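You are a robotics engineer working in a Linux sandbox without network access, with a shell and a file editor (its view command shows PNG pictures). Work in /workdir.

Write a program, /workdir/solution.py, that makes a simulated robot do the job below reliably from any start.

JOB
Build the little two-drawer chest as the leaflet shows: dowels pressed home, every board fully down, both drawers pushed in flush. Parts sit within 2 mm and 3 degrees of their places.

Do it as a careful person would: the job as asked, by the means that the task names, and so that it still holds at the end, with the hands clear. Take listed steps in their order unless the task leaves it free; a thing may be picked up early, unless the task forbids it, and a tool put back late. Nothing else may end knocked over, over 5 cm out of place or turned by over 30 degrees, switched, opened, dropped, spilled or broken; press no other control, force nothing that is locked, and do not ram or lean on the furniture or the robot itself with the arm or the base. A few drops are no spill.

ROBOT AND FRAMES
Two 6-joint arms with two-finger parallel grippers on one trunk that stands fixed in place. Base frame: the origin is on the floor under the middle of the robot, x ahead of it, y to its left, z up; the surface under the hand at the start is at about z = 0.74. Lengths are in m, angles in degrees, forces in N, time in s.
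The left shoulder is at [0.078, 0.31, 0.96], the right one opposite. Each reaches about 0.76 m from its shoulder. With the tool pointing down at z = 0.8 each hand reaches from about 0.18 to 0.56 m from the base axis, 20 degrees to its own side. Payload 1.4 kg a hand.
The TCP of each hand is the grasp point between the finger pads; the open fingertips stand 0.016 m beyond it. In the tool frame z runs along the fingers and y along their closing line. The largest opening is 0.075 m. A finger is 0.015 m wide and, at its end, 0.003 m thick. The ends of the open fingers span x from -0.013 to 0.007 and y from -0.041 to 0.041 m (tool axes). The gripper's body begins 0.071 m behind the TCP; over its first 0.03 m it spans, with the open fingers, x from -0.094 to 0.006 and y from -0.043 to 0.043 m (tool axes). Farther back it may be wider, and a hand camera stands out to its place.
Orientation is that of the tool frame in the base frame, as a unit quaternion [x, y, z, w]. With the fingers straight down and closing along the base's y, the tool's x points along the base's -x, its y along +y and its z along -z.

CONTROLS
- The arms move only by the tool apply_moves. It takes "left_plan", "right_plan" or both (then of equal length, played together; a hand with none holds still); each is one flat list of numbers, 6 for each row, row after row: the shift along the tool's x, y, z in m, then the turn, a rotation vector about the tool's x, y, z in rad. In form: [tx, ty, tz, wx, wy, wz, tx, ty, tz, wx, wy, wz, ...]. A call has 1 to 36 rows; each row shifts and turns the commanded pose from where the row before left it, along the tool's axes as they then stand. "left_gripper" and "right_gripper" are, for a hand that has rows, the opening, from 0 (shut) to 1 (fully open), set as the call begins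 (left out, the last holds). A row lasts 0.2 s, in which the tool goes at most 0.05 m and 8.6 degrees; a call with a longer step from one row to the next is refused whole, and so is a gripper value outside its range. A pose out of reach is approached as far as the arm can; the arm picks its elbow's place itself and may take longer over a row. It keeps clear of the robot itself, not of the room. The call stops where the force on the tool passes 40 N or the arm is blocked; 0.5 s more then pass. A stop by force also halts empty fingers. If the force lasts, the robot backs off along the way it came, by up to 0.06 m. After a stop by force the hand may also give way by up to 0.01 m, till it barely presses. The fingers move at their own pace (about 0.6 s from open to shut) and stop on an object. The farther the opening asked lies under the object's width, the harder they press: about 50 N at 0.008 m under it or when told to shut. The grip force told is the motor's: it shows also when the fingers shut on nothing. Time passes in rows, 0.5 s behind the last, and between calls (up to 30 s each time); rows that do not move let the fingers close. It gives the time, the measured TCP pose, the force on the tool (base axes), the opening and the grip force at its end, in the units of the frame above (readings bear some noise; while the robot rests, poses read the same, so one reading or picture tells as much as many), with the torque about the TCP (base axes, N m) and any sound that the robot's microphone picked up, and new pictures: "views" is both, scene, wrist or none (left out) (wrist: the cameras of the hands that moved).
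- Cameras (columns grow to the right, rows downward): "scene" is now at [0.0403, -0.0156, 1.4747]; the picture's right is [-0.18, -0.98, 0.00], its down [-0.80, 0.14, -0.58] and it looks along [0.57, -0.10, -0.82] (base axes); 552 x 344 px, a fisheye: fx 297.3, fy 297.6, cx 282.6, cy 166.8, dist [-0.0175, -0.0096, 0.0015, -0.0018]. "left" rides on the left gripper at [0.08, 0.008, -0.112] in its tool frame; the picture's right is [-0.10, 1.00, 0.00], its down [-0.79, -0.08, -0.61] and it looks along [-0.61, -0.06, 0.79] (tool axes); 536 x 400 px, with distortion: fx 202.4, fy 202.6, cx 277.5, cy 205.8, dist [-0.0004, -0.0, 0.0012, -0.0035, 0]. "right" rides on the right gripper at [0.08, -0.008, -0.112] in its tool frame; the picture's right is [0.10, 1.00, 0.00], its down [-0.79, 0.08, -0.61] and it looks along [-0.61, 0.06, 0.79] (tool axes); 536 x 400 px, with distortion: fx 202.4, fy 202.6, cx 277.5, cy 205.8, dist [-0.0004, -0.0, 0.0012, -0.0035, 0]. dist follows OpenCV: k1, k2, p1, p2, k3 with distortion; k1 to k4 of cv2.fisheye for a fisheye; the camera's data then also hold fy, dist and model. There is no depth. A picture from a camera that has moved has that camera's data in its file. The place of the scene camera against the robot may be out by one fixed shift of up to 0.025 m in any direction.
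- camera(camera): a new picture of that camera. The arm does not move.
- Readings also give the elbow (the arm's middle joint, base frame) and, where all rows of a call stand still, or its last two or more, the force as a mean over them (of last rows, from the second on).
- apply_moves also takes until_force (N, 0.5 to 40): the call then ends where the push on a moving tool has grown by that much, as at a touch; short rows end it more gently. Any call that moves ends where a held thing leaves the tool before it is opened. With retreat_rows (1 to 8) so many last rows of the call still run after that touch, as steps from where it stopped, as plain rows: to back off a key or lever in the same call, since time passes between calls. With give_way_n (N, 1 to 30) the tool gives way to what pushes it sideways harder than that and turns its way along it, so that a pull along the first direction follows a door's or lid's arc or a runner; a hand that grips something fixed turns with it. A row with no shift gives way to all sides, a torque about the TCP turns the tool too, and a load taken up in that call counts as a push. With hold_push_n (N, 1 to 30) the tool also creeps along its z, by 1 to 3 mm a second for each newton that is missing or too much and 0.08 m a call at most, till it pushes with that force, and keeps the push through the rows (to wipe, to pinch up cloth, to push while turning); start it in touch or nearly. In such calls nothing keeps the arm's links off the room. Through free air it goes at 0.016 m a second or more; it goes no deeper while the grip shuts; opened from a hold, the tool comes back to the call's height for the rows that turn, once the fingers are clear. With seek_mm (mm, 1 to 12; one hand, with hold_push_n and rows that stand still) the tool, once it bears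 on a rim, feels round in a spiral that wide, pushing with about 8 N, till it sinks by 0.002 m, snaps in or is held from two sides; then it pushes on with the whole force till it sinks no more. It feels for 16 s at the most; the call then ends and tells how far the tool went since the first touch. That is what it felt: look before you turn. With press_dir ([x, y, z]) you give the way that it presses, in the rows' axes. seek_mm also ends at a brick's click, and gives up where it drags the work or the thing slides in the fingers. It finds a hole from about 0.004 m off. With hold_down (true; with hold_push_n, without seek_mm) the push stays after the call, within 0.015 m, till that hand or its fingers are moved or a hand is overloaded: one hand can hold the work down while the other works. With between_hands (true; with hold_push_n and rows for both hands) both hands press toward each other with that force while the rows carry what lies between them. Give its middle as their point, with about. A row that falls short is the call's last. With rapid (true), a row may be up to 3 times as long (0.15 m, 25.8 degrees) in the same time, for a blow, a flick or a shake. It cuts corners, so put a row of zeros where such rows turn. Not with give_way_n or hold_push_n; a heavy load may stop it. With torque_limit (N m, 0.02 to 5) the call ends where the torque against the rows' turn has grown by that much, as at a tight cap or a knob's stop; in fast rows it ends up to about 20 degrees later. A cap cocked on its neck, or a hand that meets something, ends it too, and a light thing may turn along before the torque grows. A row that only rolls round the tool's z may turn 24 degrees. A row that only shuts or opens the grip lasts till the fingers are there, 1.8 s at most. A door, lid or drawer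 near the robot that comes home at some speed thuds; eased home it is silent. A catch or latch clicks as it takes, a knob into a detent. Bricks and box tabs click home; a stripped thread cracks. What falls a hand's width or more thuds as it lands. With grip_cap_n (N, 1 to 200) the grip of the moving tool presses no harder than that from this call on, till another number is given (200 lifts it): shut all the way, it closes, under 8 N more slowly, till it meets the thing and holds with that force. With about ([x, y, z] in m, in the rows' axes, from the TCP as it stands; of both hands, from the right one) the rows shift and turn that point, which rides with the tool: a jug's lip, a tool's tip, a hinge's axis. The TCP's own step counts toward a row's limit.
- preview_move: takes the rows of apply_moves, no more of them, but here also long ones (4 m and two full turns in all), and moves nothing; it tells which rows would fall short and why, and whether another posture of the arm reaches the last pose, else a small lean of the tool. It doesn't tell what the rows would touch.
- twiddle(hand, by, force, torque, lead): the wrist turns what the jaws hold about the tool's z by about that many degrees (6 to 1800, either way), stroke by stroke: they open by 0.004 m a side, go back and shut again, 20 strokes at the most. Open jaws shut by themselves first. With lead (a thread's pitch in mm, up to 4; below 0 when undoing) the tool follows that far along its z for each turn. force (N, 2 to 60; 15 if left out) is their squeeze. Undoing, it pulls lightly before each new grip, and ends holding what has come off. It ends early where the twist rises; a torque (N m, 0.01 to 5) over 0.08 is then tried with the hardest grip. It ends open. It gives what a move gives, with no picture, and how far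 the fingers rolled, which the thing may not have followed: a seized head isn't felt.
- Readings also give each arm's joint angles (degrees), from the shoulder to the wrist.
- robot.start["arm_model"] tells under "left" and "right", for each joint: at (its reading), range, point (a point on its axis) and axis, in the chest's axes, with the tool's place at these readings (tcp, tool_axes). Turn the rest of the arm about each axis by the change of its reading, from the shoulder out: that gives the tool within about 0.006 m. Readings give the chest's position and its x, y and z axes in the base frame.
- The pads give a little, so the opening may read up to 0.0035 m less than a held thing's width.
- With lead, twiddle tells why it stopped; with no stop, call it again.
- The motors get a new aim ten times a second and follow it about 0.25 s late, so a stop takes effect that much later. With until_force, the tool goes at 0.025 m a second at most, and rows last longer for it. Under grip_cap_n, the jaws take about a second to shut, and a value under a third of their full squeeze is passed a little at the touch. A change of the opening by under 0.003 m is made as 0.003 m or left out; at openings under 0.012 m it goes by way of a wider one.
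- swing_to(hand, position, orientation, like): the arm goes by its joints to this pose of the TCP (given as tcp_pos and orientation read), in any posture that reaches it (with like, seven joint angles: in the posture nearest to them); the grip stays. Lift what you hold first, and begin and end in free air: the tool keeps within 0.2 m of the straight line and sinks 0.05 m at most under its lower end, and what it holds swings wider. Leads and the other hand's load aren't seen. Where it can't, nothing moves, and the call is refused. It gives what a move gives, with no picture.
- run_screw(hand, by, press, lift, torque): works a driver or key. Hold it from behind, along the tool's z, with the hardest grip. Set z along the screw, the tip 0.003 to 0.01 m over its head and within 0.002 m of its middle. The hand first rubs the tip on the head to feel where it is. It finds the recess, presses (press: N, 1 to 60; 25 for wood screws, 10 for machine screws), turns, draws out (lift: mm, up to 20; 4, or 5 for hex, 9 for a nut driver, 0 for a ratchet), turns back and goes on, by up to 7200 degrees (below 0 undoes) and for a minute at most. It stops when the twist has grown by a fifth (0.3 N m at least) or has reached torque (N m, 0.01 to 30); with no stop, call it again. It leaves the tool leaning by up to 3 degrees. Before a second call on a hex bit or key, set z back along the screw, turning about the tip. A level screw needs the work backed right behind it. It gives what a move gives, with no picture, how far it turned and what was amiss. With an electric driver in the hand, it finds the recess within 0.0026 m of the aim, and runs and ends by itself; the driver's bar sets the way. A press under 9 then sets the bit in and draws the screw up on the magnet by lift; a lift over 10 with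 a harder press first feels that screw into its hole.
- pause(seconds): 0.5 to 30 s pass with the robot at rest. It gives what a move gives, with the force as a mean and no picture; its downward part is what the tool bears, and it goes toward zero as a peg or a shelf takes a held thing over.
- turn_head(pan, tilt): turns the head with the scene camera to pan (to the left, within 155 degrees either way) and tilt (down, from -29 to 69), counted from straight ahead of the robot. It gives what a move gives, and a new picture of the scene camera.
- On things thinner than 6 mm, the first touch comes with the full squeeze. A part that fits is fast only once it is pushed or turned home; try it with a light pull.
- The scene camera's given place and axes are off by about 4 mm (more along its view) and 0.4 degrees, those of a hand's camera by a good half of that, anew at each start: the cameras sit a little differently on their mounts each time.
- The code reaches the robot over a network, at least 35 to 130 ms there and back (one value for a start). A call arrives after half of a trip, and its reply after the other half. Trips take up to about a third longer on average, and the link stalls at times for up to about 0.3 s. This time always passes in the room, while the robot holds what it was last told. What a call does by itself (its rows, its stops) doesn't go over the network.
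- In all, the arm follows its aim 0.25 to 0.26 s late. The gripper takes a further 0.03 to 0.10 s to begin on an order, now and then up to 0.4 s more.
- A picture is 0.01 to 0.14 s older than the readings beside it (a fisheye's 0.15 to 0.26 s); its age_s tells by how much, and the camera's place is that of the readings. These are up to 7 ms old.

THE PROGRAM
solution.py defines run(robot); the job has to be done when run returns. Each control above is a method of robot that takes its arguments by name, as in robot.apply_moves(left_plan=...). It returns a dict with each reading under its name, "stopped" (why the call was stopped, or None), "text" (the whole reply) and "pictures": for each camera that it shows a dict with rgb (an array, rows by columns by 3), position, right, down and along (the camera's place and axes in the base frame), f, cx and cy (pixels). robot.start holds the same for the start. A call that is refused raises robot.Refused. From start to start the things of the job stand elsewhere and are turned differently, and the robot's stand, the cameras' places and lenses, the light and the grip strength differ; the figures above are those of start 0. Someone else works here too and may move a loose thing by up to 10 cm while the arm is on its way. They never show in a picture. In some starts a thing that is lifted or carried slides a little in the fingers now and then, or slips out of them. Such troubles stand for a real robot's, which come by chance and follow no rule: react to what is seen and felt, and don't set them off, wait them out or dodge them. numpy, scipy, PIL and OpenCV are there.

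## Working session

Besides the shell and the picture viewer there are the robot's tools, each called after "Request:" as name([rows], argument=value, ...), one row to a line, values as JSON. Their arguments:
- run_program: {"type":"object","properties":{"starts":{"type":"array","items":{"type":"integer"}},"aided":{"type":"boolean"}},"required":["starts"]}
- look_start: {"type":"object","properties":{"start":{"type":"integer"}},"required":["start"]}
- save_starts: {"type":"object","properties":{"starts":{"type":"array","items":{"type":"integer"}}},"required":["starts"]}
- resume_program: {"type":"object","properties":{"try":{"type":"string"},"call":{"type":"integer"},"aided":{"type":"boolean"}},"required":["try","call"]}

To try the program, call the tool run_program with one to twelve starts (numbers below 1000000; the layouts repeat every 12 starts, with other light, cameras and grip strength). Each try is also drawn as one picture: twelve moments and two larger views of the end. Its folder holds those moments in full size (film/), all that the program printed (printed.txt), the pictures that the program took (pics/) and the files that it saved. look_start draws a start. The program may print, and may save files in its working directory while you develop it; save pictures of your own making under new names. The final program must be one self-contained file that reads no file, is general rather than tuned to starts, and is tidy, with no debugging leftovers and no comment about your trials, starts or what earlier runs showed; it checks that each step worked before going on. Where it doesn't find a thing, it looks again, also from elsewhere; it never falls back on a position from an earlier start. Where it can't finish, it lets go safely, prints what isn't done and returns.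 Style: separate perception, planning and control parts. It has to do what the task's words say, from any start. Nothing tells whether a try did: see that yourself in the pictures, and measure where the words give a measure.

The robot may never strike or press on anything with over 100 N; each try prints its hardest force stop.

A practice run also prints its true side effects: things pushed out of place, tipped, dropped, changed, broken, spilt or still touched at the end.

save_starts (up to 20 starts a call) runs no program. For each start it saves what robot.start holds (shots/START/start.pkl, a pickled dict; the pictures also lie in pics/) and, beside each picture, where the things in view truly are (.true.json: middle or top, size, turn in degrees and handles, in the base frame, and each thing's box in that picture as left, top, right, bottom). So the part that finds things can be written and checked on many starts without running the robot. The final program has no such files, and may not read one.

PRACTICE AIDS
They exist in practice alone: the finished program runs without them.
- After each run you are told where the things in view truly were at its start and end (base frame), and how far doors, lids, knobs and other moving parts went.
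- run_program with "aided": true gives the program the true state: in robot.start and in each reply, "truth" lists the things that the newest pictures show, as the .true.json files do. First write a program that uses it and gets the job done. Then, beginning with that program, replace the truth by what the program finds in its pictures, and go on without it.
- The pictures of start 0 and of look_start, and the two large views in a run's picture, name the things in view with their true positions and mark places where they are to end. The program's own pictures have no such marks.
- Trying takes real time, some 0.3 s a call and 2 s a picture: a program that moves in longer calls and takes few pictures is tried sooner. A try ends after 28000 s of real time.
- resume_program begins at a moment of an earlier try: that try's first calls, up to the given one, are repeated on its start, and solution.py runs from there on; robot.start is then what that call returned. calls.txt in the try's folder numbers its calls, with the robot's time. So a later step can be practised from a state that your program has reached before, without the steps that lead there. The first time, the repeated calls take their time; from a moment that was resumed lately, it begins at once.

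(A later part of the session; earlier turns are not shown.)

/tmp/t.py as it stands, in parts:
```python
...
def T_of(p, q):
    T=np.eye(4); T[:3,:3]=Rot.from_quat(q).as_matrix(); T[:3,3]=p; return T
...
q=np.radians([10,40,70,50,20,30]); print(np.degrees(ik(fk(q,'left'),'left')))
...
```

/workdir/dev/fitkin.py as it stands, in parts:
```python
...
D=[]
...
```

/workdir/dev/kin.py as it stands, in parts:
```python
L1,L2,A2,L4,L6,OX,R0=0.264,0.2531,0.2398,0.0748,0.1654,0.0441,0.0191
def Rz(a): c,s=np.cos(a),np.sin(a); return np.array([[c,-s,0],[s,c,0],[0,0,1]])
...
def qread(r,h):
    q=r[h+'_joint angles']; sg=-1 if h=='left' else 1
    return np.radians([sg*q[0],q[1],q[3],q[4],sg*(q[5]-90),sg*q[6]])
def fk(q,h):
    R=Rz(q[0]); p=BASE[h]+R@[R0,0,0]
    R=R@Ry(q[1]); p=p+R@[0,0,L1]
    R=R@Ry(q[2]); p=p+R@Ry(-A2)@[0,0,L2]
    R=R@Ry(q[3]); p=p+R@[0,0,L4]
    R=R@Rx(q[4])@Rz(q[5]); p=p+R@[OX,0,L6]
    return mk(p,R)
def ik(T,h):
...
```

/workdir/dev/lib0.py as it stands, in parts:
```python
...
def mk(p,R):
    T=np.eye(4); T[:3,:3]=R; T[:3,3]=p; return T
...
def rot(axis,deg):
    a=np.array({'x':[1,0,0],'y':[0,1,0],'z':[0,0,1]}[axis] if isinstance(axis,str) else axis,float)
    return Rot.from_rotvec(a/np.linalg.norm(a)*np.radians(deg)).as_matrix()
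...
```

View /tmp/a.png

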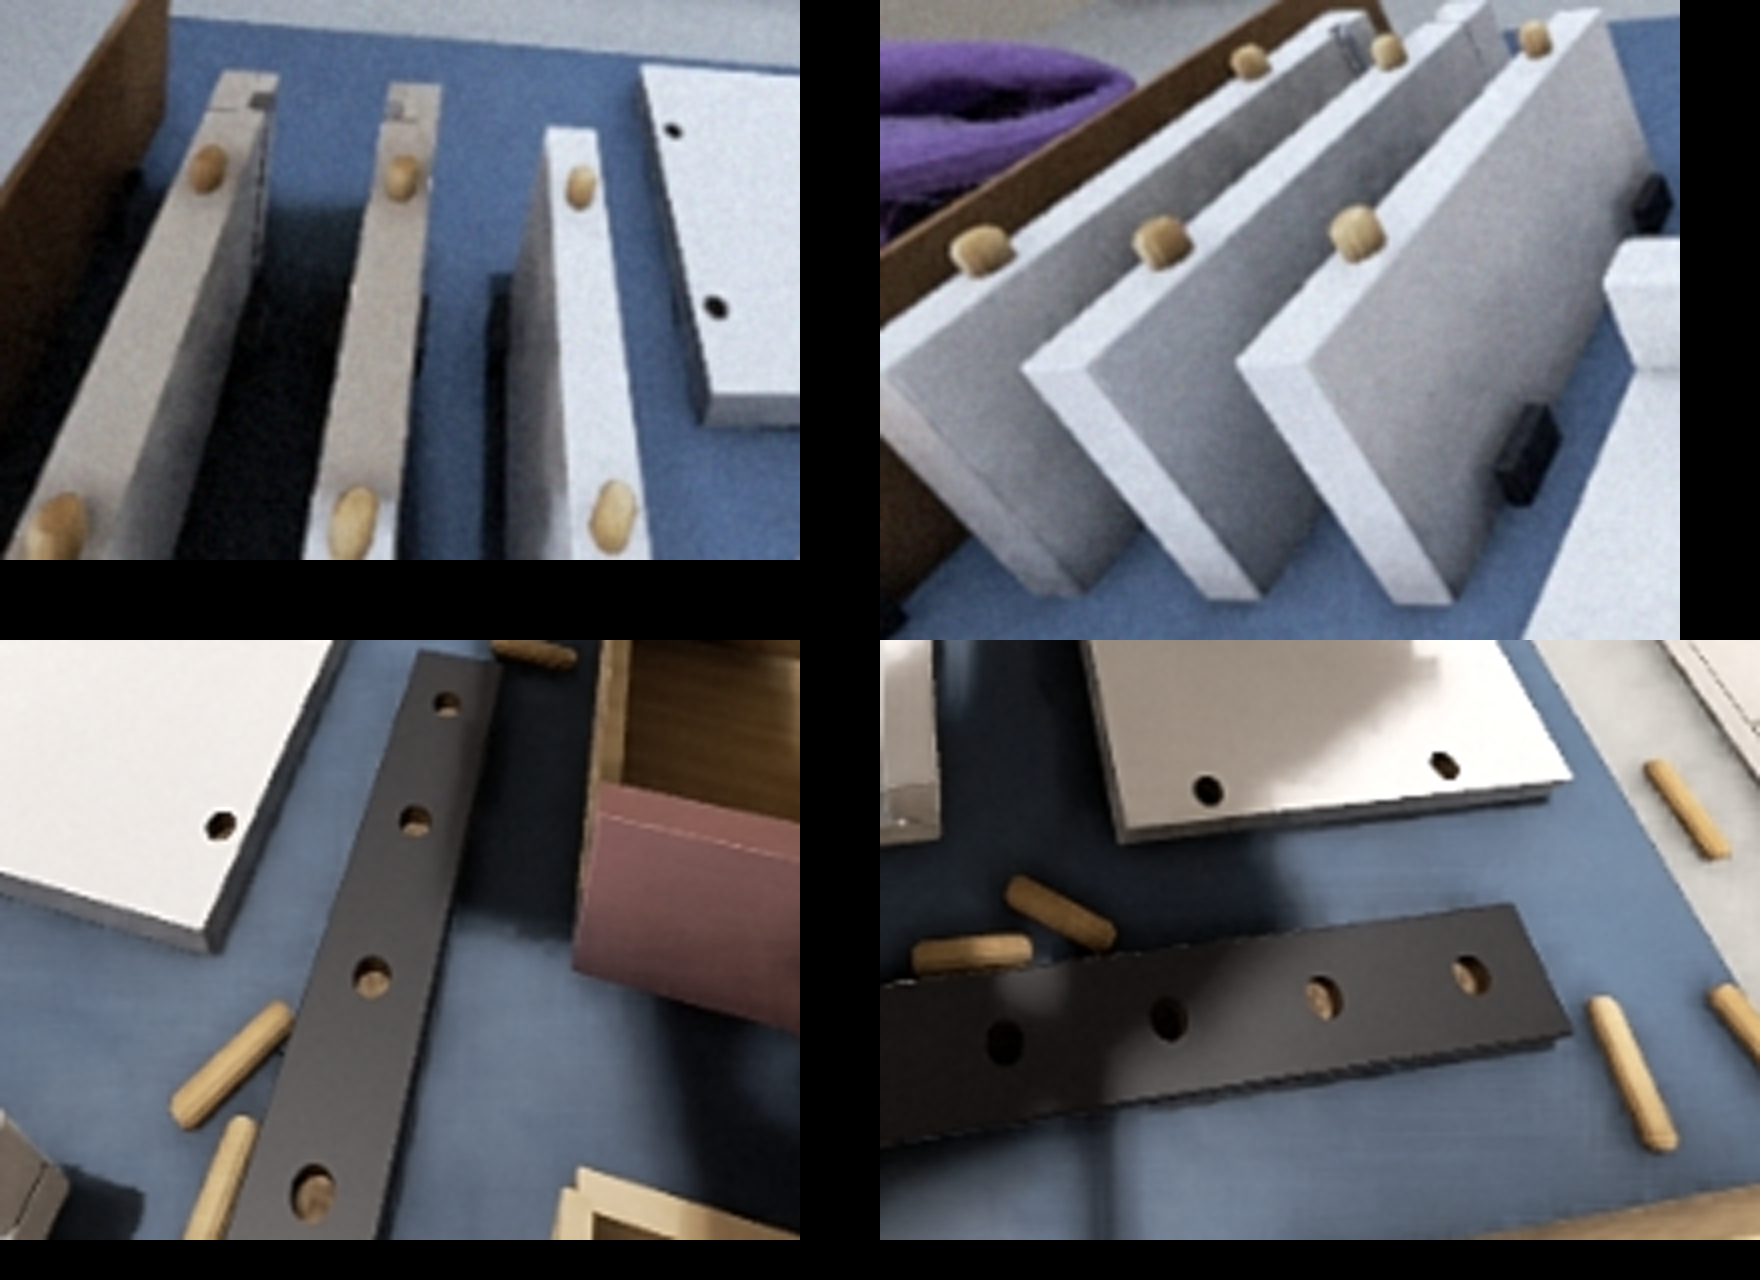

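```bash
cd /workdir; cat > dev/cal1.py <<'E'
exec(open('dev/lib0.py').read()); exec(open('dev/kin.py').read())
from scipy.optimize import least_squares
import itertools
def camT(p):
    R=np.array([p['right'],p['down'],p['along']]).T; U,S,V=np.linalg.svd(R); return mk(p['position'],U@V)
def proj(p,T,X):
    Y=(X-T[:3,3])@T[:3,:3]; x,y=Y[:,0]/Y[:,2],Y[:,1]/Y[:,2]; k1,k2,p1,p2,k3=p['dist']; r2=x*x+y*y; g=1+r2*(k1+r2*(k2+r2*k3))
    return np.c_[p['f']*(x*g+2*p1*x*y+p2*(r2+2*x*x))+p['cx'],p['fy']*(y*g+p1*(r2+2*y*y)+2*p2*x*y)+p['cy']],Y[:,2]
def ex(v): return mk(v[:3],Rot.from_rotvec(v[3:]).as_matrix())
def blobs(rgb):
    g=rgb.astype(np.float32).mean(2); bg=cv2.morphologyEx(cv2.GaussianBlur(g,(0,0),0.8),cv2.MORPH_CLOSE,cv2.getStructuringElement(cv2.MORPH_ELLIPSE,(21,21)))
    d=1-g/np.maximum(bg,1); n,l,st,c=cv2.connectedComponentsWithStats(((d>0.45)&(bg>90)).astype(np.uint8)); out=[]
    for i in range(1,n):
        x,y,w,h,a=st[i]
        if a<5 or a>300 or a<0.45*w*h or x<3 or y<3 or x+w>g.shape[1]-3 or y+h>g.shape[0]-3: continue
        s=np.s_[y-2:y+h+2,x-2:x+w+2]; m=cv2.dilate((l[s]==i).astype(np.uint8),np.ones((3,3)))
        W=np.clip(d[s]/0.7,0,1)*m; yy,xx=np.mgrid[s]; out.append([(W*xx).sum()/W.sum(),(W*yy).sum()/W.sum(),W.sum()])
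    return np.array(out).reshape(-1,3)
H0=np.array([[0.085+sx*0.04,sy*0.1275,0.017] for sx in(-1,1) for sy in(-1,0,1)])
data={}
for st in (1,3,15):
    L=pickle.load(open(f'runs/009_start{st}/log.pkl','rb'))
    tb=[t for t in L[0][2]['truth'] if 'work board' in t['name']][0]
    B=mk([tb['centre'][0],tb['centre'][1],0.749],rot('z',tb['yaw']+90)); V=[]
    for i,(n,k,r) in enumerate(L[1:],1):
        for h,p in r.get('pictures',{}).items():
            if h=='scene': continue
            T=np.linalg.inv(B)@camT(p); b=blobs(p['rgb']); u,z=proj(p,T,H0); best=None
            for j in range(6):
                ar=np.pi*(0.004*202/z[j])**2
                for c in b:
                    if np.linalg.norm(c[:2]-u[j])>45 or not 0.2*ar<c[2]<2.5*ar: continue
                    ray=lambda w:np.array([(w[0]-p['cx'])/p['f'],(w[1]-p['cy'])/p['fy'],1])
                    dR=Rot.align_vectors([ray(u[j])/np.linalg.norm(ray(u[j]))],[ray(c)/np.linalg.norm(ray(c))])[0].as_rotvec()
                    x=np.r_[0,0,0,dR]
                    for thr in (14,5,3):
                        w,_=proj(p,T@ex(x),H0); D=np.linalg.norm(w[:,None]-b[None,:,:2],axis=2); m=D.argmin(1); g=D.min(1)<thr
                        if g.sum()<4: break
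                        s=least_squares(lambda x:np.r_[(proj(p,T@ex(x),H0[g])[0]-b[m[g],:2]).ravel(),x[:3]/0.015,x[3:]/0.08],x); x=s.x
                    else:
                        sc=g.sum()*4-s.cost
                        if best is None or sc>best[0]: best=(sc,x,g,b[m[g],:2])
            if best and best[2].sum()>=4: V.append(dict(i=i,h=h,p={a:v for a,v in p.items() if a!='rgb'},T=T,x=best[1],g=best[2],uv=best[3],r={a:v for a,v in r.items() if a not in('pictures','truth','text')}))
    print(st,len(V),[int(v['g'].sum()) for v in V]); data[st]=(B,V)
pickle.dump(data,open('/tmp/cal1.pkl','wb'))
E
time python3 dev/cal1.py
```

```text
1 34 [6, 5, 5, 5, 4, 6, 5, 5, 6, 5, 5, 4, 6, 5, 6, 6, 4, 6, 4, 6, 4, 4, 5, 4, 6, 6, 5, 5, 6, 6, 6, 4, 6, 5]Traceback (most recent call last):
  File "/workdir/dev/cal1.py", line 23, in <module>
    tb=[t for t in L[0][2]['truth'] if 'work board' in t['name']][0]
       ~~~~~~~~~~~~~~~~~~~~~~~~~~~~~~~~~~~~~~~~~~~~~~~~~~~~~~~~~~^^^
IndexError: list index out of range

real	0m2.340s
user	0m2.337s
sys	0m0.130s
```

```bash
cd /workdir; python3 - <<'E'
s=open('dev/cal1.py').read()
s=s.replace("tb=[t for t in L[0][2]['truth'] if 'work board' in t['name']][0]","tb=[t for e in L for t in e[2].get('truth',[]) if 'plinth' in t['name']][0]")
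s=s.replace("rot('z',tb['yaw']+90));","rot('z',tb['yaw']+90))@mk([-0.085,0,0],np.eye(3));")
open('dev/cal1.py','w').write(s)
E
python3 dev/cal1.py; cat > dev/cal2.py <<'E'
exec(open('dev/cal1.py').read().split('data={}')[0])
data=pickle.load(open('/tmp/cal1.pkl','rb'))
V=[v for st in data for v in data[st][1] if v['g'].sum()>=5]
def holes(a): return np.array([[0.085+a[0],-0.1275,.017],[0.085+a[1],0,.017],[0.085+a[0],0.1275,.017],[0.085+a[2],-0.1275,.017],[0.085+a[3],0,.017],[0.085+a[2],0.1275,.017]])
def res(a):
    H=holes([a[0],a[1],0.04,a[2]]); out=[]
    for v in V:
        s=least_squares(lambda x:np.r_[(proj(v['p'],v['T']@ex(x),H[v['g']])[0]-v['uv']).ravel(),x[:3]/0.1,x[3:]/0.5],v['x']); out.append(s.fun[:-6])
    return np.concatenate(out)
s=least_squares(res,[-0.04,-0.04,0.04],diff_step=1e-3,loss='soft_l1',f_scale=0.2); print(s.x,np.sqrt(np.mean(s.fun**2)),np.median(abs(s.fun)))
E
time python3 dev/cal2.py
```

```text
1 34 [6, 5, 5, 5, 4, 6, 5, 5, 6, 5, 5, 4, 6, 5, 6, 6, 4, 6, 4, 6, 4, 4, 5, 4, 6, 6, 5, 5, 6, 6, 6, 4, 6, 5]
3 39 [5, 6, 4, 6, 6, 6, 4, 5, 6, 6, 5, 5, 6, 5, 5, 5, 5, 5, 6, 6, 6, 4, 6, 6, 5, 5, 6, 6, 6, 5, 5, 5, 6, 5, 6, 6, 6, 5, 6]
15 41 [4, 6, 4, 6, 5, 6, 4, 5, 5, 5, 6, 5, 6, 5, 5, 4, 4, 5, 5, 6, 6, 4, 6, 4, 5, 5, 4, 4, 6, 6, 6, 5, 6, 4, 4, 5, 6, 6, 6, 5, 5]
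[-0.0321 -0.0321  0.04  ] 0.3487214635489252 0.03174596098381244
real	0m8.467s
user	0m8.637s
sys	0m0.024s
```

```bash
cd /workdir; cat > dev/cal3.py <<'E'
exec(open('dev/cal1.py').read().split('data={}')[0])
data=pickle.load(open('/tmp/cal1.pkl','rb'))
H=np.array([[0.085+sx*0.036,sy*0.1275,0.017] for sx in(-1,1) for sy in(-1,0,1)])
def mount(V):
    Ms=[np.linalg.inv(T_of(v['r'][v['h']+'_tcp_pos'],v['r'][v['h']+'_orientation']))@camT(v['p']) for v in V]
    return mk(np.mean([M[:3,3] for M in Ms],0),Rot.from_matrix([M[:3,:3] for M in Ms]).mean().as_matrix())
def feats(q):
    a1=q[1];a2=q[1]+q[2]-A2;a3=q[1]+q[2]+q[3]
    s1,s2,s3=np.sin([a1,a2,a3]); 
    t4=s3*(0.075+0.09*np.cos(q[4]))/0.165
    return s1,s2,t4,np.cos(a3)*np.sin(q[4])
for st,(B,V0) in data.items():
  L=pickle.load(open(f'runs/009_start{st}/log.pkl','rb'))
  for h in('left','right'):
    V=[v for v in V0 if v['h']==h and v['g'].sum()>=5]; M=mount(V)
    for v in V:
        v['q']=ik(camT(v['p'])@np.linalg.inv(M),h); v['f']=feats(v['q'])
        v['dq']=v['q']-qread(L[v['i']-1][2],h)
    def res(a,mode):
        out=[]
        for v in V:
            s1,s2,t4,t5=v['f']; dq=a[:6].copy()
            if mode>=1: dq+=[0,a[13]*s1+a[14]*(s2+0.4*t4),a[15]*s2+a[16]*t4,a[17]*t4,a[18]*t5,0]
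            if mode>=2: dq+=a[19:25]*np.sign(v['dq'])
            T=np.linalg.inv(B@mk([0,0,0],Rz(a[12])))@mk(a[25:28]*(mode>=3),np.eye(3))@fk(v['q']+dq,h)@M@ex(a[6:12])
            out.append((proj(v['p'],T,H[v['g']])[0]-v['uv']).ravel())
        return np.r_[np.concatenate(out)/0.3,a[:6]/0.06,a[6:9]/0.003,a[9:12]/0.006,a[12]/0.005,a[13:25]/0.05,a[25:28]/0.005]
    for mode in range(4):
        s=least_squares(res,np.zeros(28),args=(mode,),loss='soft_l1'); a=s.x; r=s.fun[:-28]*0.3
        print(st,h,mode,'rms %.2f med %.2f'%(np.sqrt(np.mean(r**2)),np.median(abs(r))),*(('off',np.degrees(a[:6]).round(1),'cam',(a[6:9]*1e3).round(1),np.degrees(a[9:13]).round(2),'g',np.degrees(a[13:19]).round(1),'bl',np.degrees(a[19:25]).round(2),(a[25:28]*1e3).round(1)) if mode==3 else ()))
  print(M.round(4))
E
time python3 dev/cal3.py
```

```text
1 left 0 rms 0.79 med 0.53
1 left 1 rms 0.62 med 0.27
1 left 2 rms 0.51 med 0.22
1 left 3 rms 0.43 med 0.19 off [-0.4 -0.8 -0.6 -2.9 -1.4  2. ] cam [0.2 1.2 0.4] [-0.34  0.25  0.2  -0.09] g [ 0.4  0.5  0.8  1.1 -1.7  0.4] bl [ 0.01 -0.06  0.04 -0.12 -0.08 -0.06] [-7.8 -1.7  4.2]
1 right 0 rms 1.82 med 1.02
1 right 1 rms 1.38 med 0.53
1 right 2 rms 1.17 med 0.43
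1 right 3 rms 0.95 med 0.16 off [ 0.5  0.2 -4.3  4.7  1.3  0.3] cam [ 1.6 -1.9 -0.8] [-0.44 -0.09 -0.12 -0.09] g [-0.1 -0.2  2.8  1.4 -1.2  0.2] bl [-0.04 -0.08 -0.08 -0.11 -0.15 -0.01] [17.1  1.  -5.3]
[[ 0.098  -0.7867 -0.6096  0.0794]
 [ 0.9952  0.0775  0.0601 -0.0077]
 [-0.0001 -0.6125  0.7905 -0.1124]
 [ 0.      0.      0.      1.    ]]
3 left 0 rms 1.78 med 1.06
3 left 1 rms 1.46 med 0.79
3 left 2 rms 1.37 med 0.53
3 left 3 rms 0.96 med 0.29 off [-0.  -0.5  0.6  1.8 -0.9 -1. ] cam [-0.5 -0.  -0.8] [-0.38  0.25  0.18  0.06] g [ 0.1  1.4 -0.2 -0.7  1.1  0.6] bl [-0.07 -0.05  0.05  0.02 -0.12 -0.14] [16.3 -0.5  7.3]
3 right 0 rms 1.37 med 0.73
3 right 1 rms 1.32 med 0.71
3 right 2 rms 1.04 med 0.41
3 right 3 rms 0.76 med 0.34 off [ 0.8 -3.3  1.8  0.7  2.5  5.9] cam [-0.7  7.3 -3.1] [-0.16  0.03  0.08 -0.13] g [ 1.2  1.1 -0.1  0.5 -1.8 -0.6] bl [-0.01 -0.24 -0.15 -0.   -0.1  -0.31] [ 16.1  -0.8 -11. ]
[[ 0.0961 -0.7875 -0.6087  0.0794]
 [ 0.9954  0.0759  0.059  -0.0079]
 [-0.0002 -0.6116  0.7912 -0.1125]
 [ 0.      0.      0.      1.    ]]
15 left 0 rms 1.83 med 1.16
15 left 1 rms 1.43 med 0.77
15 left 2 rms 1.22 med 0.49
15 left 3 rms 0.75 med 0.29 off [ 0.1 -0.7  0.6  1.6 -0.8 -0.9] cam [ 0.2 -2.8 -0.1] [-0.4   0.15  0.09  0.04] g [-0.1  2.2 -0.3 -0.4  0.3  0.7] bl [-0.09 -0.05  0.1   0.03 -0.19 -0.22] [14.8 -1.1 12.8]
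15 right 0 rms 1.41 med 0.63
15 right 1 rms 1.37 med 0.62
15 right 2 rms 1.28 med 0.42
15 right 3 rms 0.91 med 0.26 off [ 1.  -4.9  3.6  0.5  2.3  6.5] cam [ 1.   3.8 -4.8] [-0.13 -0.18 -0.13 -0.18] g [ 1.8  1.3 -0.7  1.  -2.8 -0.6] bl [ 0.03 -0.37 -0.29 -0.02 -0.1  -0.17] [ 20.   -2.3 -12.3]
[[ 0.0985 -0.7873 -0.6086  0.0791]
 [ 0.9951  0.0782  0.0599 -0.0079]
 [ 0.0004 -0.6115  0.7912 -0.1125]
 [ 0.      0.      0.      1.    ]]
real	0m19.651s
user	0m19.768s
sys	0m0.064s
```

```bash
mkdir -p /workdir/src; cd /workdir; cat > src/a_geometry.py <<'E'
"""Builds the two-drawer chest of the leaflet with a two-armed robot.

The work is described in the frame of the blue work board (x away from the robot, y to the
left, z up from the board's face).  The parts of the program are: geometry and kit, arm model,
perception, planning, control, and the steps of the job.
"""
import itertools

import cv2
import numpy as np
from scipy.spatial.transform import Rotation

MM = 0.001
DEG = np.pi / 180
HANDS = ('left', 'right')


class Trouble(Exception):
    """A step could not be done the way it was tried."""


# ======================================================================================
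# Geometry
# ======================================================================================

def rot_x(a):
    c, s = np.cos(a), np.sin(a)
    return np.array([[1, 0, 0], [0, c, -s], [0, s, c]])


def rot_y(a):
    c, s = np.cos(a), np.sin(a)
    return np.array([[c, 0, s], [0, 1, 0], [-s, 0, c]])


def rot_z(a):
    c, s = np.cos(a), np.sin(a)
    return np.array([[c, -s, 0], [s, c, 0], [0, 0, 1]])


def rot_about(vector):
    return cv2.Rodrigues(np.asarray(vector, float))[0]


def rotvec(R):
    return Rotation.from_matrix(R).as_rotvec()


def pose(p=(0, 0, 0), R=None):
    T = np.eye(4)
    T[:3, 3] = p
    if R is not None:
        T[:3, :3] = R
    return T


def inverse(T):
    return pose(-T[:3, :3].T @ T[:3, 3], T[:3, :3].T)


def apply(T, points):
    return np.asarray(points) @ T[:3, :3].T + T[:3, 3]


def step_pose(step):
    """Pose of a small step: a shift and a rotation vector."""
    return pose(step[:3], rot_about(step[3:]))


def step_between(A, B):
    """The step, in the axes of A, that leads from pose A to pose B."""
    return np.r_[A[:3, :3].T @ (B[:3, 3] - A[:3, 3]), rotvec(A[:3, :3].T @ B[:3, :3])]


def shifted(T, shift):
    return pose(T[:3, 3] + shift, T[:3, :3])


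def blend(A, B, share):
    return A @ step_pose(share * step_between(A, B))


def unit(v):
    v = np.asarray(v, float)
    return v / np.linalg.norm(v, axis=-1, keepdims=True)


def heading(T):
    return np.arctan2(T[1, 0], T[0, 0])


def spread(x, y, z, rx, ry, rz):
    """Covariance of a pose from standard deviations in millimetres and degrees."""
    return np.diag(np.square([x * MM, y * MM, z * MM, rx * DEG, ry * DEG, rz * DEG]))
E
cat > src/b_kit.py <<'E'


# ======================================================================================
# The kit: shapes of the parts, in millimetres, each in its own frame
# ======================================================================================

OTHER, WHITE, BLUE, WOOD, PINK, BLACK, BROWN, GREY = range(8)


class Part:
    """A rigid thing made of boxes and of round pieces (pins, holes), and where it is."""

    def __init__(self, name, boxes=(), rounds=(), at=None, edges=True):
        self.name = name
        self.boxes = [(np.array(b[0::2][:3]) * MM, np.array(b[1::2][:3]) * MM, b[6]) for b in boxes]
        self.rounds = [(points * MM, colour) for points, colour in rounds]
        self.edges = edges
        self.pose = np.eye(4) if at is None else at
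        self.cov = None
        self.hand = None
        self.grip = None


def turned(profile, x=0.0, y=0.0):
    """Points on an upright round piece; the profile lists (height, radius)."""
    a = np.arange(16) * np.pi / 8
    return np.vstack([np.c_[x + r * np.cos(a), y + r * np.sin(a), np.full(16, z)] for z, r in profile])


HOLES = [(85 + x, y) for y in (-127.5, 0, 127.5) for x in (-36, 36)]


def make_board():
    holes = [(turned([(17, 4.2)], x, y), BLACK) for x, y in HOLES]
    return Part('work board', [(-180, 180, -350, 350, -9, 0, BLUE), (17.5, 152.5, -135, 135, 0, 17, WHITE),
                               (-125, 125, -193, -163, 0, 12, BLACK)], holes)


def make_upright(name, rear, y):
    pins = [(turned([(74, 4), (81, 4), (84, 2.5)], x), WOOD) for x in (-36, 36)]
    return Part(name, [(-67.5, rear, -7.5, 7.5, 0, 74, WHITE)], pins, pose((0, y * MM, 0)))


def make_back():
    return Part('back', [(-124.5, 124.5, -1.5, 1.5, 0, 74, BROWN)], at=pose((0, 0.322, 0)))


def make_top():
    return Part('top', [(-67.5, 67.5, -135, 135, 0, 15, WHITE), (57.5, 67.5, -135, 135, 15, 41, WHITE)],
                at=pose((-0.1, 0, 0.025)))
E
cat > src/d_vision.py <<'E'


# ======================================================================================
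# Perception: pictures, outlines of the parts in them, and fits of poses to the outlines
# ======================================================================================

# Usual log brightness and log red/blue ratio of each material; unknown for OTHER.
TINT = np.array([[np.nan, np.nan], [0, 0.05], [-0.8, -0.45], [-0.4, 0.6], [-0.4, 0.3],
                 [-1.6, 0.05], [-1.2, 0.65], [-0.15, 0.0]])
BOX_EDGES = [(axis, a, b) for axis in range(3) for a in (0, 1) for b in (0, 1)]


class Picture:
    """One picture, its lens, and the camera's pose in the board frame."""

    def __init__(self, data, hand=None):
        self.hand = hand
        self.rgb = data['rgb'].astype(np.float32)
        self.size = np.array(self.rgb.shape[1::-1])
        self.focal = np.array([data['f'], data.get('fy', data['f'])])
        self.centre = np.array([data['cx'], data['cy']])
        self.dist = np.r_[data.get('dist', ()), np.zeros(5)][:5]
        self.fisheye = data.get('model') == 'fisheye'
        u, _, v = np.linalg.svd(np.array([data['right'], data['down'], data['along']]).T)
        self.given = pose(data['position'], u @ v)
        self.pose = self.given
        self.cov = None

    def bend(self, xy):
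        r2 = np.sum(xy * xy, axis=-1, keepdims=True)
        if self.fisheye:
            r = np.sqrt(r2) + 1e-12
            angle = np.arctan(r)
            return xy * angle * np.polyval(np.r_[self.dist[3::-1], 1], angle ** 2) / r
        k1, k2, p1, p2, k3 = self.dist
        p = np.array([p2, p1])
        return xy * (1 + r2 * (k1 + r2 * (k2 + r2 * k3)) + 2 * (xy @ p)[..., None]) + p * r2

    def project(self, points):
        """Pixels and depths of points of the board frame."""
        local = (points - self.pose[:3, 3]) @ self.pose[:3, :3]
        depth = local[..., 2]
        xy = np.clip(local[..., :2] / np.maximum(depth, 1e-4)[..., None], -8, 8)
        return self.bend(xy) * self.focal + self.centre, depth

    def rays(self, pixels):
        """Directions through pixels, scaled to unit depth."""
        bent = (np.asarray(pixels, float) - self.centre) / self.focal
        if self.fisheye:
            r = np.linalg.norm(bent, axis=-1, keepdims=True) + 1e-12
            angle = r
            for _ in range(4):
                angle = r / np.polyval(np.r_[self.dist[3::-1], 1], angle ** 2)
            xy = bent * np.tan(np.minimum(angle, 1.5)) / r
        else:
            xy = bent
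            for _ in range(3):
                xy = xy + bent - self.bend(xy)
        return np.concatenate([xy, np.ones_like(xy[..., :1])], axis=-1) @ self.pose[:3, :3].T

    def on_level(self, pixels, z):
        rays = self.rays(pixels)
        return self.pose[:3, 3] + rays * ((z - self.pose[2, 3]) / rays[..., 2:])

    def inside(self, pixels, margin=2):
        return np.all((pixels > margin) & (pixels < self.size - 1 - margin), axis=-1)

    def sample(self, pixels, image=None):
        image = self.rgb if image is None else image
        flat = pixels.reshape(-1, pixels.shape[-2], 2).astype(np.float32)
        values = cv2.remap(image, flat, None, cv2.INTER_LINEAR, borderMode=cv2.BORDER_REPLICATE)
        return values.reshape(pixels.shape[:-1] + image.shape[2:])


class Solids:
    """The boxes of some parts as they stand, for rays and distances."""

    def __init__(self, parts):
        rows = [(part, lo, hi, colour) for part in parts for lo, hi, colour in part.boxes]
        self.parts = [row[0] for row in rows]
        self.axes = np.array([part.pose[:3, :3] for part in self.parts]).reshape(-1, 3, 3)
        self.middle = np.array([apply(part.pose, (lo + hi) / 2) for part, lo, hi, _ in rows]).reshape(-1, 3)
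        self.half = np.array([(hi - lo) / 2 for _, lo, hi, _ in rows]).reshape(-1, 3)
        self.colour = np.array([row[3] for row in rows] + [OTHER])

    def cast(self, origin, rays):
        """For each ray the depth of the first hit, the box (-1 for none) and its face."""
        shape = rays.shape[:-1]
        rays = rays.reshape(-1, 3).astype(np.float32)
        start = np.einsum('bji,bj->bi', self.axes, origin - self.middle)
        enters, leave = [], np.inf
        for axis in range(3):
            slope = 1 / (rays @ self.axes[:, :, axis].T.astype(np.float32) + np.float32(1e-9))
            middle = -start[:, axis].astype(np.float32) * slope
            reach = self.half[:, axis].astype(np.float32) * np.abs(slope)
            enters.append(middle - reach)
            leave = np.minimum(leave, middle + reach)
        enter = np.maximum(np.maximum(enters[0], enters[1]), enters[2])
        enter[(enter > leave) | (enter < 0.002)] = np.inf
        box = enter.argmin(axis=1)
        row = np.arange(len(box))
        depth = enter[row, box]
        face = np.argmax([e[row, box] for e in enters], axis=0)
        none = np.isinf(depth)
        return depth.reshape(shape), np.where(none, -1, box).reshape(shape), np.where(none, 0, face).reshape(shape)

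    def distance(self, points):
        """Signed distance of each point from the nearest box."""
        least = np.full(points.shape[:-1], np.inf)
        flat = points.reshape(-1, 3)
        low, high = flat.min(axis=0) - 0.04, flat.max(axis=0) + 0.04
        reach = np.einsum('bij,bj->bi', np.abs(self.axes), self.half)
        for b in np.flatnonzero(np.all((self.middle + reach > low) & (self.middle - reach < high), axis=1)):
            beyond = np.abs((points - self.middle[b]) @ self.axes[b]) - self.half[b]
            outside = np.sqrt(np.square(np.maximum(beyond, 0)).sum(axis=-1))
            least = np.minimum(least, outside + np.minimum(beyond.max(axis=-1), 0))
        return np.minimum(least, 0.04)


def box_pieces(picture, part):
    """Short pieces (from, to) of the box edges of a part that face the camera."""
    eye = apply(inverse(part.pose), picture.pose[:3, 3])
    lines = []
    for lo, hi, _ in part.boxes:
        ends = (lo, hi)
        facing = (eye < lo, eye > hi)
        for axis, a, b in BOX_EDGES:
            i, j = (axis + 1) % 3, (axis + 2) % 3
            if facing[a][i] or facing[b][j]:
                line = np.array([lo, hi])
                line[:, i], line[:, j] = ends[a][i], ends[b][j]
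                lines.append(line)
    if not lines:
        return np.zeros((0, 2, 3))
    lines = apply(part.pose, np.array(lines))
    share = np.linspace(0, 1, 41)
    pixels, depth = picture.project(lines[:, :1] + share[:, None] * (lines[:, 1:] - lines[:, :1]))
    seen = picture.inside(pixels, -10) & (depth > 0.02)
    lengths = np.linalg.norm(np.diff(pixels, axis=1), axis=2) * (seen[:, 1:] & seen[:, :-1])
    pieces = [np.zeros((0, 2, 3))]
    for line, run in zip(lines, np.c_[np.zeros(len(lines)), np.cumsum(lengths, axis=1)]):
        if run[-1] > 7:
            cuts = np.interp(np.linspace(1.5, run[-1] - 1.5, int(run[-1] / 16) + 2), run, share)
            points = line[0] + cuts[:, None] * (line[1] - line[0])
            pieces.append(np.stack([points[:-1], points[1:]], axis=1))
    return np.concatenate(pieces)


def round_pieces(picture, points):
    """Short pieces of the outline of a convex round piece, with its inside on their left."""
    pixels, depth = picture.project(points)
    if depth.min() < 0.02 or not picture.inside(pixels).any():
        return np.zeros((0, 2, 3))
    hull = cv2.convexHull(pixels.astype(np.float32), clockwise=True, returnPoints=False)[:, 0]
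    hull = np.r_[hull, hull[0]]
    run = np.r_[0, np.cumsum(np.linalg.norm(np.diff(pixels[hull], axis=0), axis=1))]
    if run[-1] < 11:
        return np.zeros((0, 2, 3))
    middles = np.linspace(0, run[-1], max(6, int(run[-1] / 4)), endpoint=False)
    at = (middles[:, None] + [-0.8, 0.8]) % run[-1]
    return np.stack([np.interp(at, run, points[hull, axis]) for axis in range(3)], axis=-1)


class Outline:
    """The pieces of outline that a picture should show, and the edges found near each."""

    def __init__(self, picture, parts, solids, reach):
        pieces, owner, colour = [np.zeros((0, 2, 3))], [], []
        for index, part in enumerate(parts):
            if part.edges:
                groups = [(round_pieces(picture, apply(part.pose, points)), c) for points, c in part.rounds]
                for found, c in groups + [(box_pieces(picture, part), -1)]:
                    pieces.append(found)
                    owner += [index] * len(found)
                    colour += [c] * len(found)
        pieces, owner, colour = np.concatenate(pieces), np.array(owner, int), np.array(colour, int)
        pixels, depth = picture.project(pieces)
        along = unit(pixels[:, 1] - pixels[:, 0] + 1e-9)
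        normal = np.c_[-along[:, 1], along[:, 0]]
        across = pixels[:, :, None] + np.array([-2.6, -0.8, 0.8, 2.6])[:, None] * normal[:, None, None]
        hit, box, face = solids.cast(picture.pose[:3, 3], picture.rays(across))
        label, seen = box * 3 + face, solids.colour[box]
        is_round = colour >= 0
        hidden = hit < (depth * 0.96 - 0.002)[:, :, None]
        grazing = picture.focal[0] * 0.06
        near = np.abs(hit - depth[:, :, None]) < depth[:, :, None] / grazing
        index_of = {id(part): index for index, part in enumerate(parts)}
        own = np.array([index_of.get(id(part), -1) for part in solids.parts] + [-1])[box] == owner[:, None, None]
        step = (label[:, :, 1] != label[:, :, 2]) & np.any((own & near)[:, :, 1:3], axis=2)
        flush = (face[:, :, 1] == face[:, :, 2]) & (seen[:, :, 1] == seen[:, :, 2]) & np.all(near[:, :, 1:3], axis=2)
        step &= ~(flush & np.all(own[:, :, 1:3], axis=2))
        contrast = seen[:, :, 1] != seen[:, :, 2]
        alone = (label[:, :, 0] == label[:, :, 1]) & (label[:, :, 2] == label[:, :, 3])
        plain = (seen[:, :, 0] == seen[:, :, 1]) & (seen[:, :, 2] == seen[:, :, 3])
        good_box = np.all(step & (alone | (contrast & plain)), axis=1) & np.all(seen[:, 0] == seen[:, 1], axis=1)
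        covered = hit < (depth - 0.0006 - depth / picture.focal[0])[:, :, None]
        sunk = np.any(covered[:, :, 1], axis=1) & (colour != BLACK)
        good_round = ~sunk & ~np.any(hidden[:, :, :2] | (hidden & ~own)[:, :, 2:], axis=(1, 2))
        keep = np.where(is_round, good_round, good_box) & np.all(picture.inside(pixels, 4), axis=1)
        sides = np.c_[np.where(is_round, colour, seen[:, 0, 1]), seen[:, 0, 2]]

        self.picture, self.owner, self.sides = picture, owner[keep], sides[keep]
        self.pixels, self.normal, self.points = pixels[keep], normal[keep], pieces[keep].mean(axis=1)
        self.noise = np.where(is_round, 0.5, np.where(np.all(alone & contrast, axis=1), 0.3, 0.55))[keep]
        moved = picture.project(self.points[:, None] + np.vstack([np.zeros(3), 1e-4 * np.eye(3)]))[0]
        self.slope = np.einsum('nij,nj->ni', moved[:, 1:] - moved[:, :1], self.normal) / 1e-4
        self.offsets, self.weights = self.search(reach) if keep.any() else (np.zeros((0, 3)), np.zeros((0, 3)))

    def search(self, reach):
        """The three likeliest edges across each piece: their offsets in pixels and their weights."""
        steps = np.arange(-reach - 2, reach + 2.1, 0.5)
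        share = np.linspace(0, 1, 7)[:, None]
        line = self.pixels[:, :1] + share * (self.pixels[:, 1:] - self.pixels[:, :1])
        profile = self.picture.sample(line[:, :, None] + steps[:, None] * self.normal[:, None, None]).mean(axis=1)
        change = profile[:, 3:] + profile[:, 2:-1] - profile[:, 1:-2] - profile[:, :-3]
        strength = np.sqrt(np.square(change).mean(axis=2)) / 2
        before, middle, after = strength[:, :-2], strength[:, 1:-1], strength[:, 2:]
        fine = 0.25 * (after - before) / np.maximum(2 * middle - before - after, 1e-3)
        offsets = (steps[2:-3] + 0.25) + np.clip(fine, -0.25, 0.25)
        logs = np.log(profile + 12)
        jump = logs[:, :-5] - logs[:, 5:]
        light, tint = jump.mean(axis=2), jump[..., 0] - jump[..., 2]
        expected = TINT[self.sides[:, 0]] - TINT[self.sides[:, 1]]
        misfit = np.square((light - expected[:, :1]) / 0.6) + np.square((tint - 0.8 * expected[:, 1:]) / 0.28)
        match = np.where(np.isnan(misfit), 0.4, 0.04 + np.exp(-0.5 * np.nan_to_num(misfit)))
        weights = np.where((middle >= before) & (middle > after), match * middle ** 2 / (middle ** 2 + 36), 0)
        best = np.argsort(-weights * (1 - 0.3 * np.abs(offsets) / reach), axis=1)[:, :4]
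        return np.take_along_axis(offsets, best, 1), np.take_along_axis(weights, best, 1)

    def jacobian(self, T):
        """Pixels that each piece moves for a step of a frame T that carries it."""
        return np.c_[self.slope @ T[:3, :3], np.cross(self.points - T[:3, 3], self.slope) @ T[:3, :3]]


def agreement(offsets, weights, moved, width):
    """Weight of each found edge when the pieces have moved so far."""
    return weights * np.exp(-0.5 * np.square((offsets - moved[..., None]) / width))


def solve_offsets(J, offsets, weights, noise, mean, cov, widths, starts):
    """The robust step that lays the pieces on their edges, and its information matrix."""
    prior = np.linalg.inv(cov)
    trials = [np.zeros(len(mean))]
    if starts:
        draws = np.random.default_rng(0).standard_normal((starts, len(mean))) @ np.linalg.cholesky(cov).T + mean
        scores = agreement(offsets, weights, draws @ J.T, widths[0]).max(axis=2).sum(axis=1)
        trials += list(draws[np.argsort(-scores)[:5]])
    best = None
    rows = np.arange(len(J))
    for step in trials:
        for width in widths:
            for _ in range(2):
                support = agreement(offsets, weights, J @ step, width)
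                choice = support.argmax(axis=1)
                trust = support[rows, choice] / (support.sum(axis=1) + 0.12)
                scale = trust / (noise ** 2 + max(width - 0.7, 0) ** 2)
                information = J.T @ (J * scale[:, None])
                step = np.linalg.solve(information + prior, J.T @ (scale * offsets[rows, choice]) + prior @ mean)
        score = 3 * trust.sum() - 0.5 * (step - mean) @ prior @ (step - mean)
        if best is None or score > best[0]:
            best = score, step, information, trust
    return best[1:]


def fit(pictures, parts, free=(), blockers=()):
    """Adjusts the pictures' cameras and the free parts to the edges; all need a covariance.

    A held part rides on the camera of its hand.  Returns for each part the number of pieces
    of outline that were looked for and the number found.
    """
    blocks = list(pictures) + list(free)
    cameras = {picture.hand: picture for picture in pictures}
    carrier = {id(part): cameras.get(part.hand) if part.hand else None for part in list(parts) + list(blockers)}
    size = 6 * len(blocks)
    cov = np.zeros((size, size))
    for i, block in enumerate(blocks):
        cov[6 * i:6 * i + 6, 6 * i:6 * i + 6] = block.cov
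    total = np.zeros(size)
    reach = None
    for round_number in range(4):
        solids = Solids(list(parts) + list(blockers))
        outlines = [Outline(picture, parts, solids, reach or 4) for picture in pictures]
        J = np.zeros((sum(len(o.owner) for o in outlines), size))
        first = 0
        for outline in outlines:
            rows = slice(first, first + len(outline.owner))
            first = rows.stop
            for i, block in enumerate(blocks):
                rides = np.array([part is block or carrier[id(part)] is block for part in parts], float)
                sign = rides[outline.owner] - (block is outline.picture)
                J[rows, 6 * i:6 * i + 6] = sign[:, None] * outline.jacobian(block.pose)
        if len(J) == 0:
            return {part.name: (0, 0) for part in parts}
        if reach is None:
            doubt = np.percentile(np.sqrt(np.einsum('ni,ij,nj->n', J, cov, J)), 90)
            reach = int(np.clip(2.5 * doubt + 2, 4, 36))
            for outline in outlines:
                if reach > 4 and len(outline.owner):
                    outline.offsets, outline.weights = outline.search(reach)
        offsets, weights, noise = (np.concatenate([getattr(o, key) for o in outlines])
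                                   for key in ('offsets', 'weights', 'noise'))
        widths = np.geomspace(np.clip(reach / 4, 1.2, 4), 0.7, 3 if reach <= 4 else 5)
        starts = 0 if reach <= 5 else min(25 * reach, 600)
        step, information, trust = solve_offsets(J, offsets, weights, noise, -total, cov, widths, starts)
        total += step
        for i, block in enumerate(blocks):
            before, block.pose = block.pose, block.pose @ step_pose(step[6 * i:6 * i + 6])
            for part in list(parts) + list(blockers):
                if carrier[id(part)] is block:
                    part.pose = block.pose @ inverse(before) @ part.pose
        moved = np.abs(J @ step).max()
        if moved < 0.7 and reach <= 6:
            break
        reach = 4 if moved < 8 else 6
    after = np.linalg.inv(information + np.linalg.inv(cov))
    for i, block in enumerate(blocks):
        block.cov = after[6 * i:6 * i + 6, 6 * i:6 * i + 6]
    owner = np.concatenate([o.owner for o in outlines])
    first = 0
    for outline in outlines:
        outline.trust = trust[first:first + len(outline.owner)]
        outline.picture.outline = outline
        first += len(outline.owner)
    return {part.name: (int(np.sum(owner == i)), int(np.sum(trust[owner == i] > 0.4))) for i, part in enumerate(parts)}
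E
cat > dev/dbg.py <<'E'
import pickle,sys,os,glob,time
np.set_printoptions(precision=4, suppress=True, linewidth=200)
def overlay(pic,sc=2,crop=None,txt=''):
    im=cv2.resize(np.clip(pic.rgb,0,255).astype(np.uint8)[...,::-1],None,fx=sc,fy=sc,interpolation=cv2.INTER_CUBIC)
    o=getattr(pic,'outline',None)
    if o is not None:
        for px,t in zip(o.pixels,o.trust):
            a,b=((px+0.5)*sc-0.5)*16; cv2.line(im,tuple(a.astype(int)),tuple(b.astype(int)),(0,255,0) if t>0.4 else (0,0,255),1,cv2.LINE_AA,4)
    if pic.hand: im=im[::-1,::-1].copy()
    if crop: x,y,w,h=[int(c*sc) for c in crop]; im=im[y:y+h,x:x+w].copy()
    cv2.putText(im,txt,(5,15),0,0.5,(0,255,255),1)
    return im
def montage(ims,cols,out='/tmp/a.png'):
    H=max(i.shape[0] for i in ims);W=max(i.shape[1] for i in ims)
    ims=[cv2.copyMakeBorder(i,0,H-i.shape[0],0,W-i.shape[1],0) for i in ims]
    while len(ims)%cols: ims.append(np.zeros_like(ims[0]))
    cv2.imwrite(out,np.vstack([np.hstack(ims[r:r+cols]) for r in range(0,len(ims),cols)]))
def truth_board(L):
    tb=[t for e in L for t in e[2].get('truth',[]) if 'plinth' in t['name']][0]
    return pose([tb['centre'][0],tb['centre'][1],0.749],rot_z((tb['yaw']+90)*DEG))@pose([-0.085,0,0])
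E
cat > dev/t1.py <<'E'
for f in ('src/a_geometry.py','src/b_kit.py','src/d_vision.py','dev/dbg.py'): exec(open(f).read())
data=pickle.load(open('/tmp/cal1.pkl','rb'))
st=1; L=pickle.load(open(f'runs/009_start{st}/log.pkl','rb')); B,V=data[st]
parts=[make_board(),make_upright('partition',54.5,185),make_upright('right',67.5,232),make_upright('left',67.5,279),make_back(),make_top()]
table=Part('table',[(-220,400,-900,900,-60,-9,GREY)],edges=False)
ims=[]
for v in V[::6]:
    pic=Picture(L[v['i']][2]['pictures'][v['h']],v['h']); pic.pose=inverse(B)@pic.given; pic.cov=spread(10,10,10,3,3,3)
    sg=1 if v['h']=='left' else -1
    tool=inverse(B)@pose(v['r'][v['h']+'_tcp_pos'],Rotation.from_quat(v['r'][v['h']+'_orientation']).as_matrix())
    g=Part('g',[(-94,7,-45,45,-180,-66,BLACK),(-60,8,-24,24,-66,-35,BLACK),(-35,8,-15,15,-35,-10,BLACK),(-15,8,-8,8,-10,17,BLACK)],at=tool,edges=False); g.hand=v['h']
    t=time.time(); r=fit([pic],parts,blockers=[table,g]); print(v['i'],'%.2f'%(time.time()-t),r,(step_between(v['T']@step_pose(v['x']),pic.pose)*[1e3,1e3,1e3,57,57,57]).round(1))
    ims.append(overlay(pic,1.5))
montage(ims,2)
E
OMP_NUM_THREADS=1 python3 dev/t1.py
```

```text
3 0.05 {'work board': (122, 68), 'partition': (10, 7), 'right': (0, 0), 'left': (0, 0), 'back': (0, 0), 'top': (53, 40)} [-7.9 12.1  9.1  2.9  1.6  0.2]
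9 0.03 {'work board': (127, 72), 'partition': (3, 3), 'right': (0, 0), 'left': (0, 0), 'back': (2, 2), 'top': (25, 20)} [-4.8 -0.2 17.   2.2  1.3  1.4]
19 0.06 {'work board': (111, 64), 'partition': (39, 24), 'right': (34, 23), 'left': (38, 25), 'back': (11, 5), 'top': (49, 39)} [ 5.1 16.9  2.6  3.3 -1.   0.1]
30 0.03 {'work board': (91, 61), 'partition': (3, 3), 'right': (0, 0), 'left': (0, 0), 'back': (0, 0), 'top': (52, 52)} [ 17.1 -14.4  -4.9  -2.6  -2.4  -2.2]
36 0.05 {'work board': (129, 73), 'partition': (38, 23), 'right': (18, 14), 'left': (15, 12), 'back': (9, 9), 'top': (46, 42)} [-3.  15.1  6.9  3.9  0.3  0.8]
42 0.05 {'work board': (129, 77), 'partition': (51, 38), 'right': (42, 29), 'left': (19, 14), 'back': (8, 3), 'top': (60, 48)} [ 0.6 18.6  8.9  4.2  0.2 -0.4]
```

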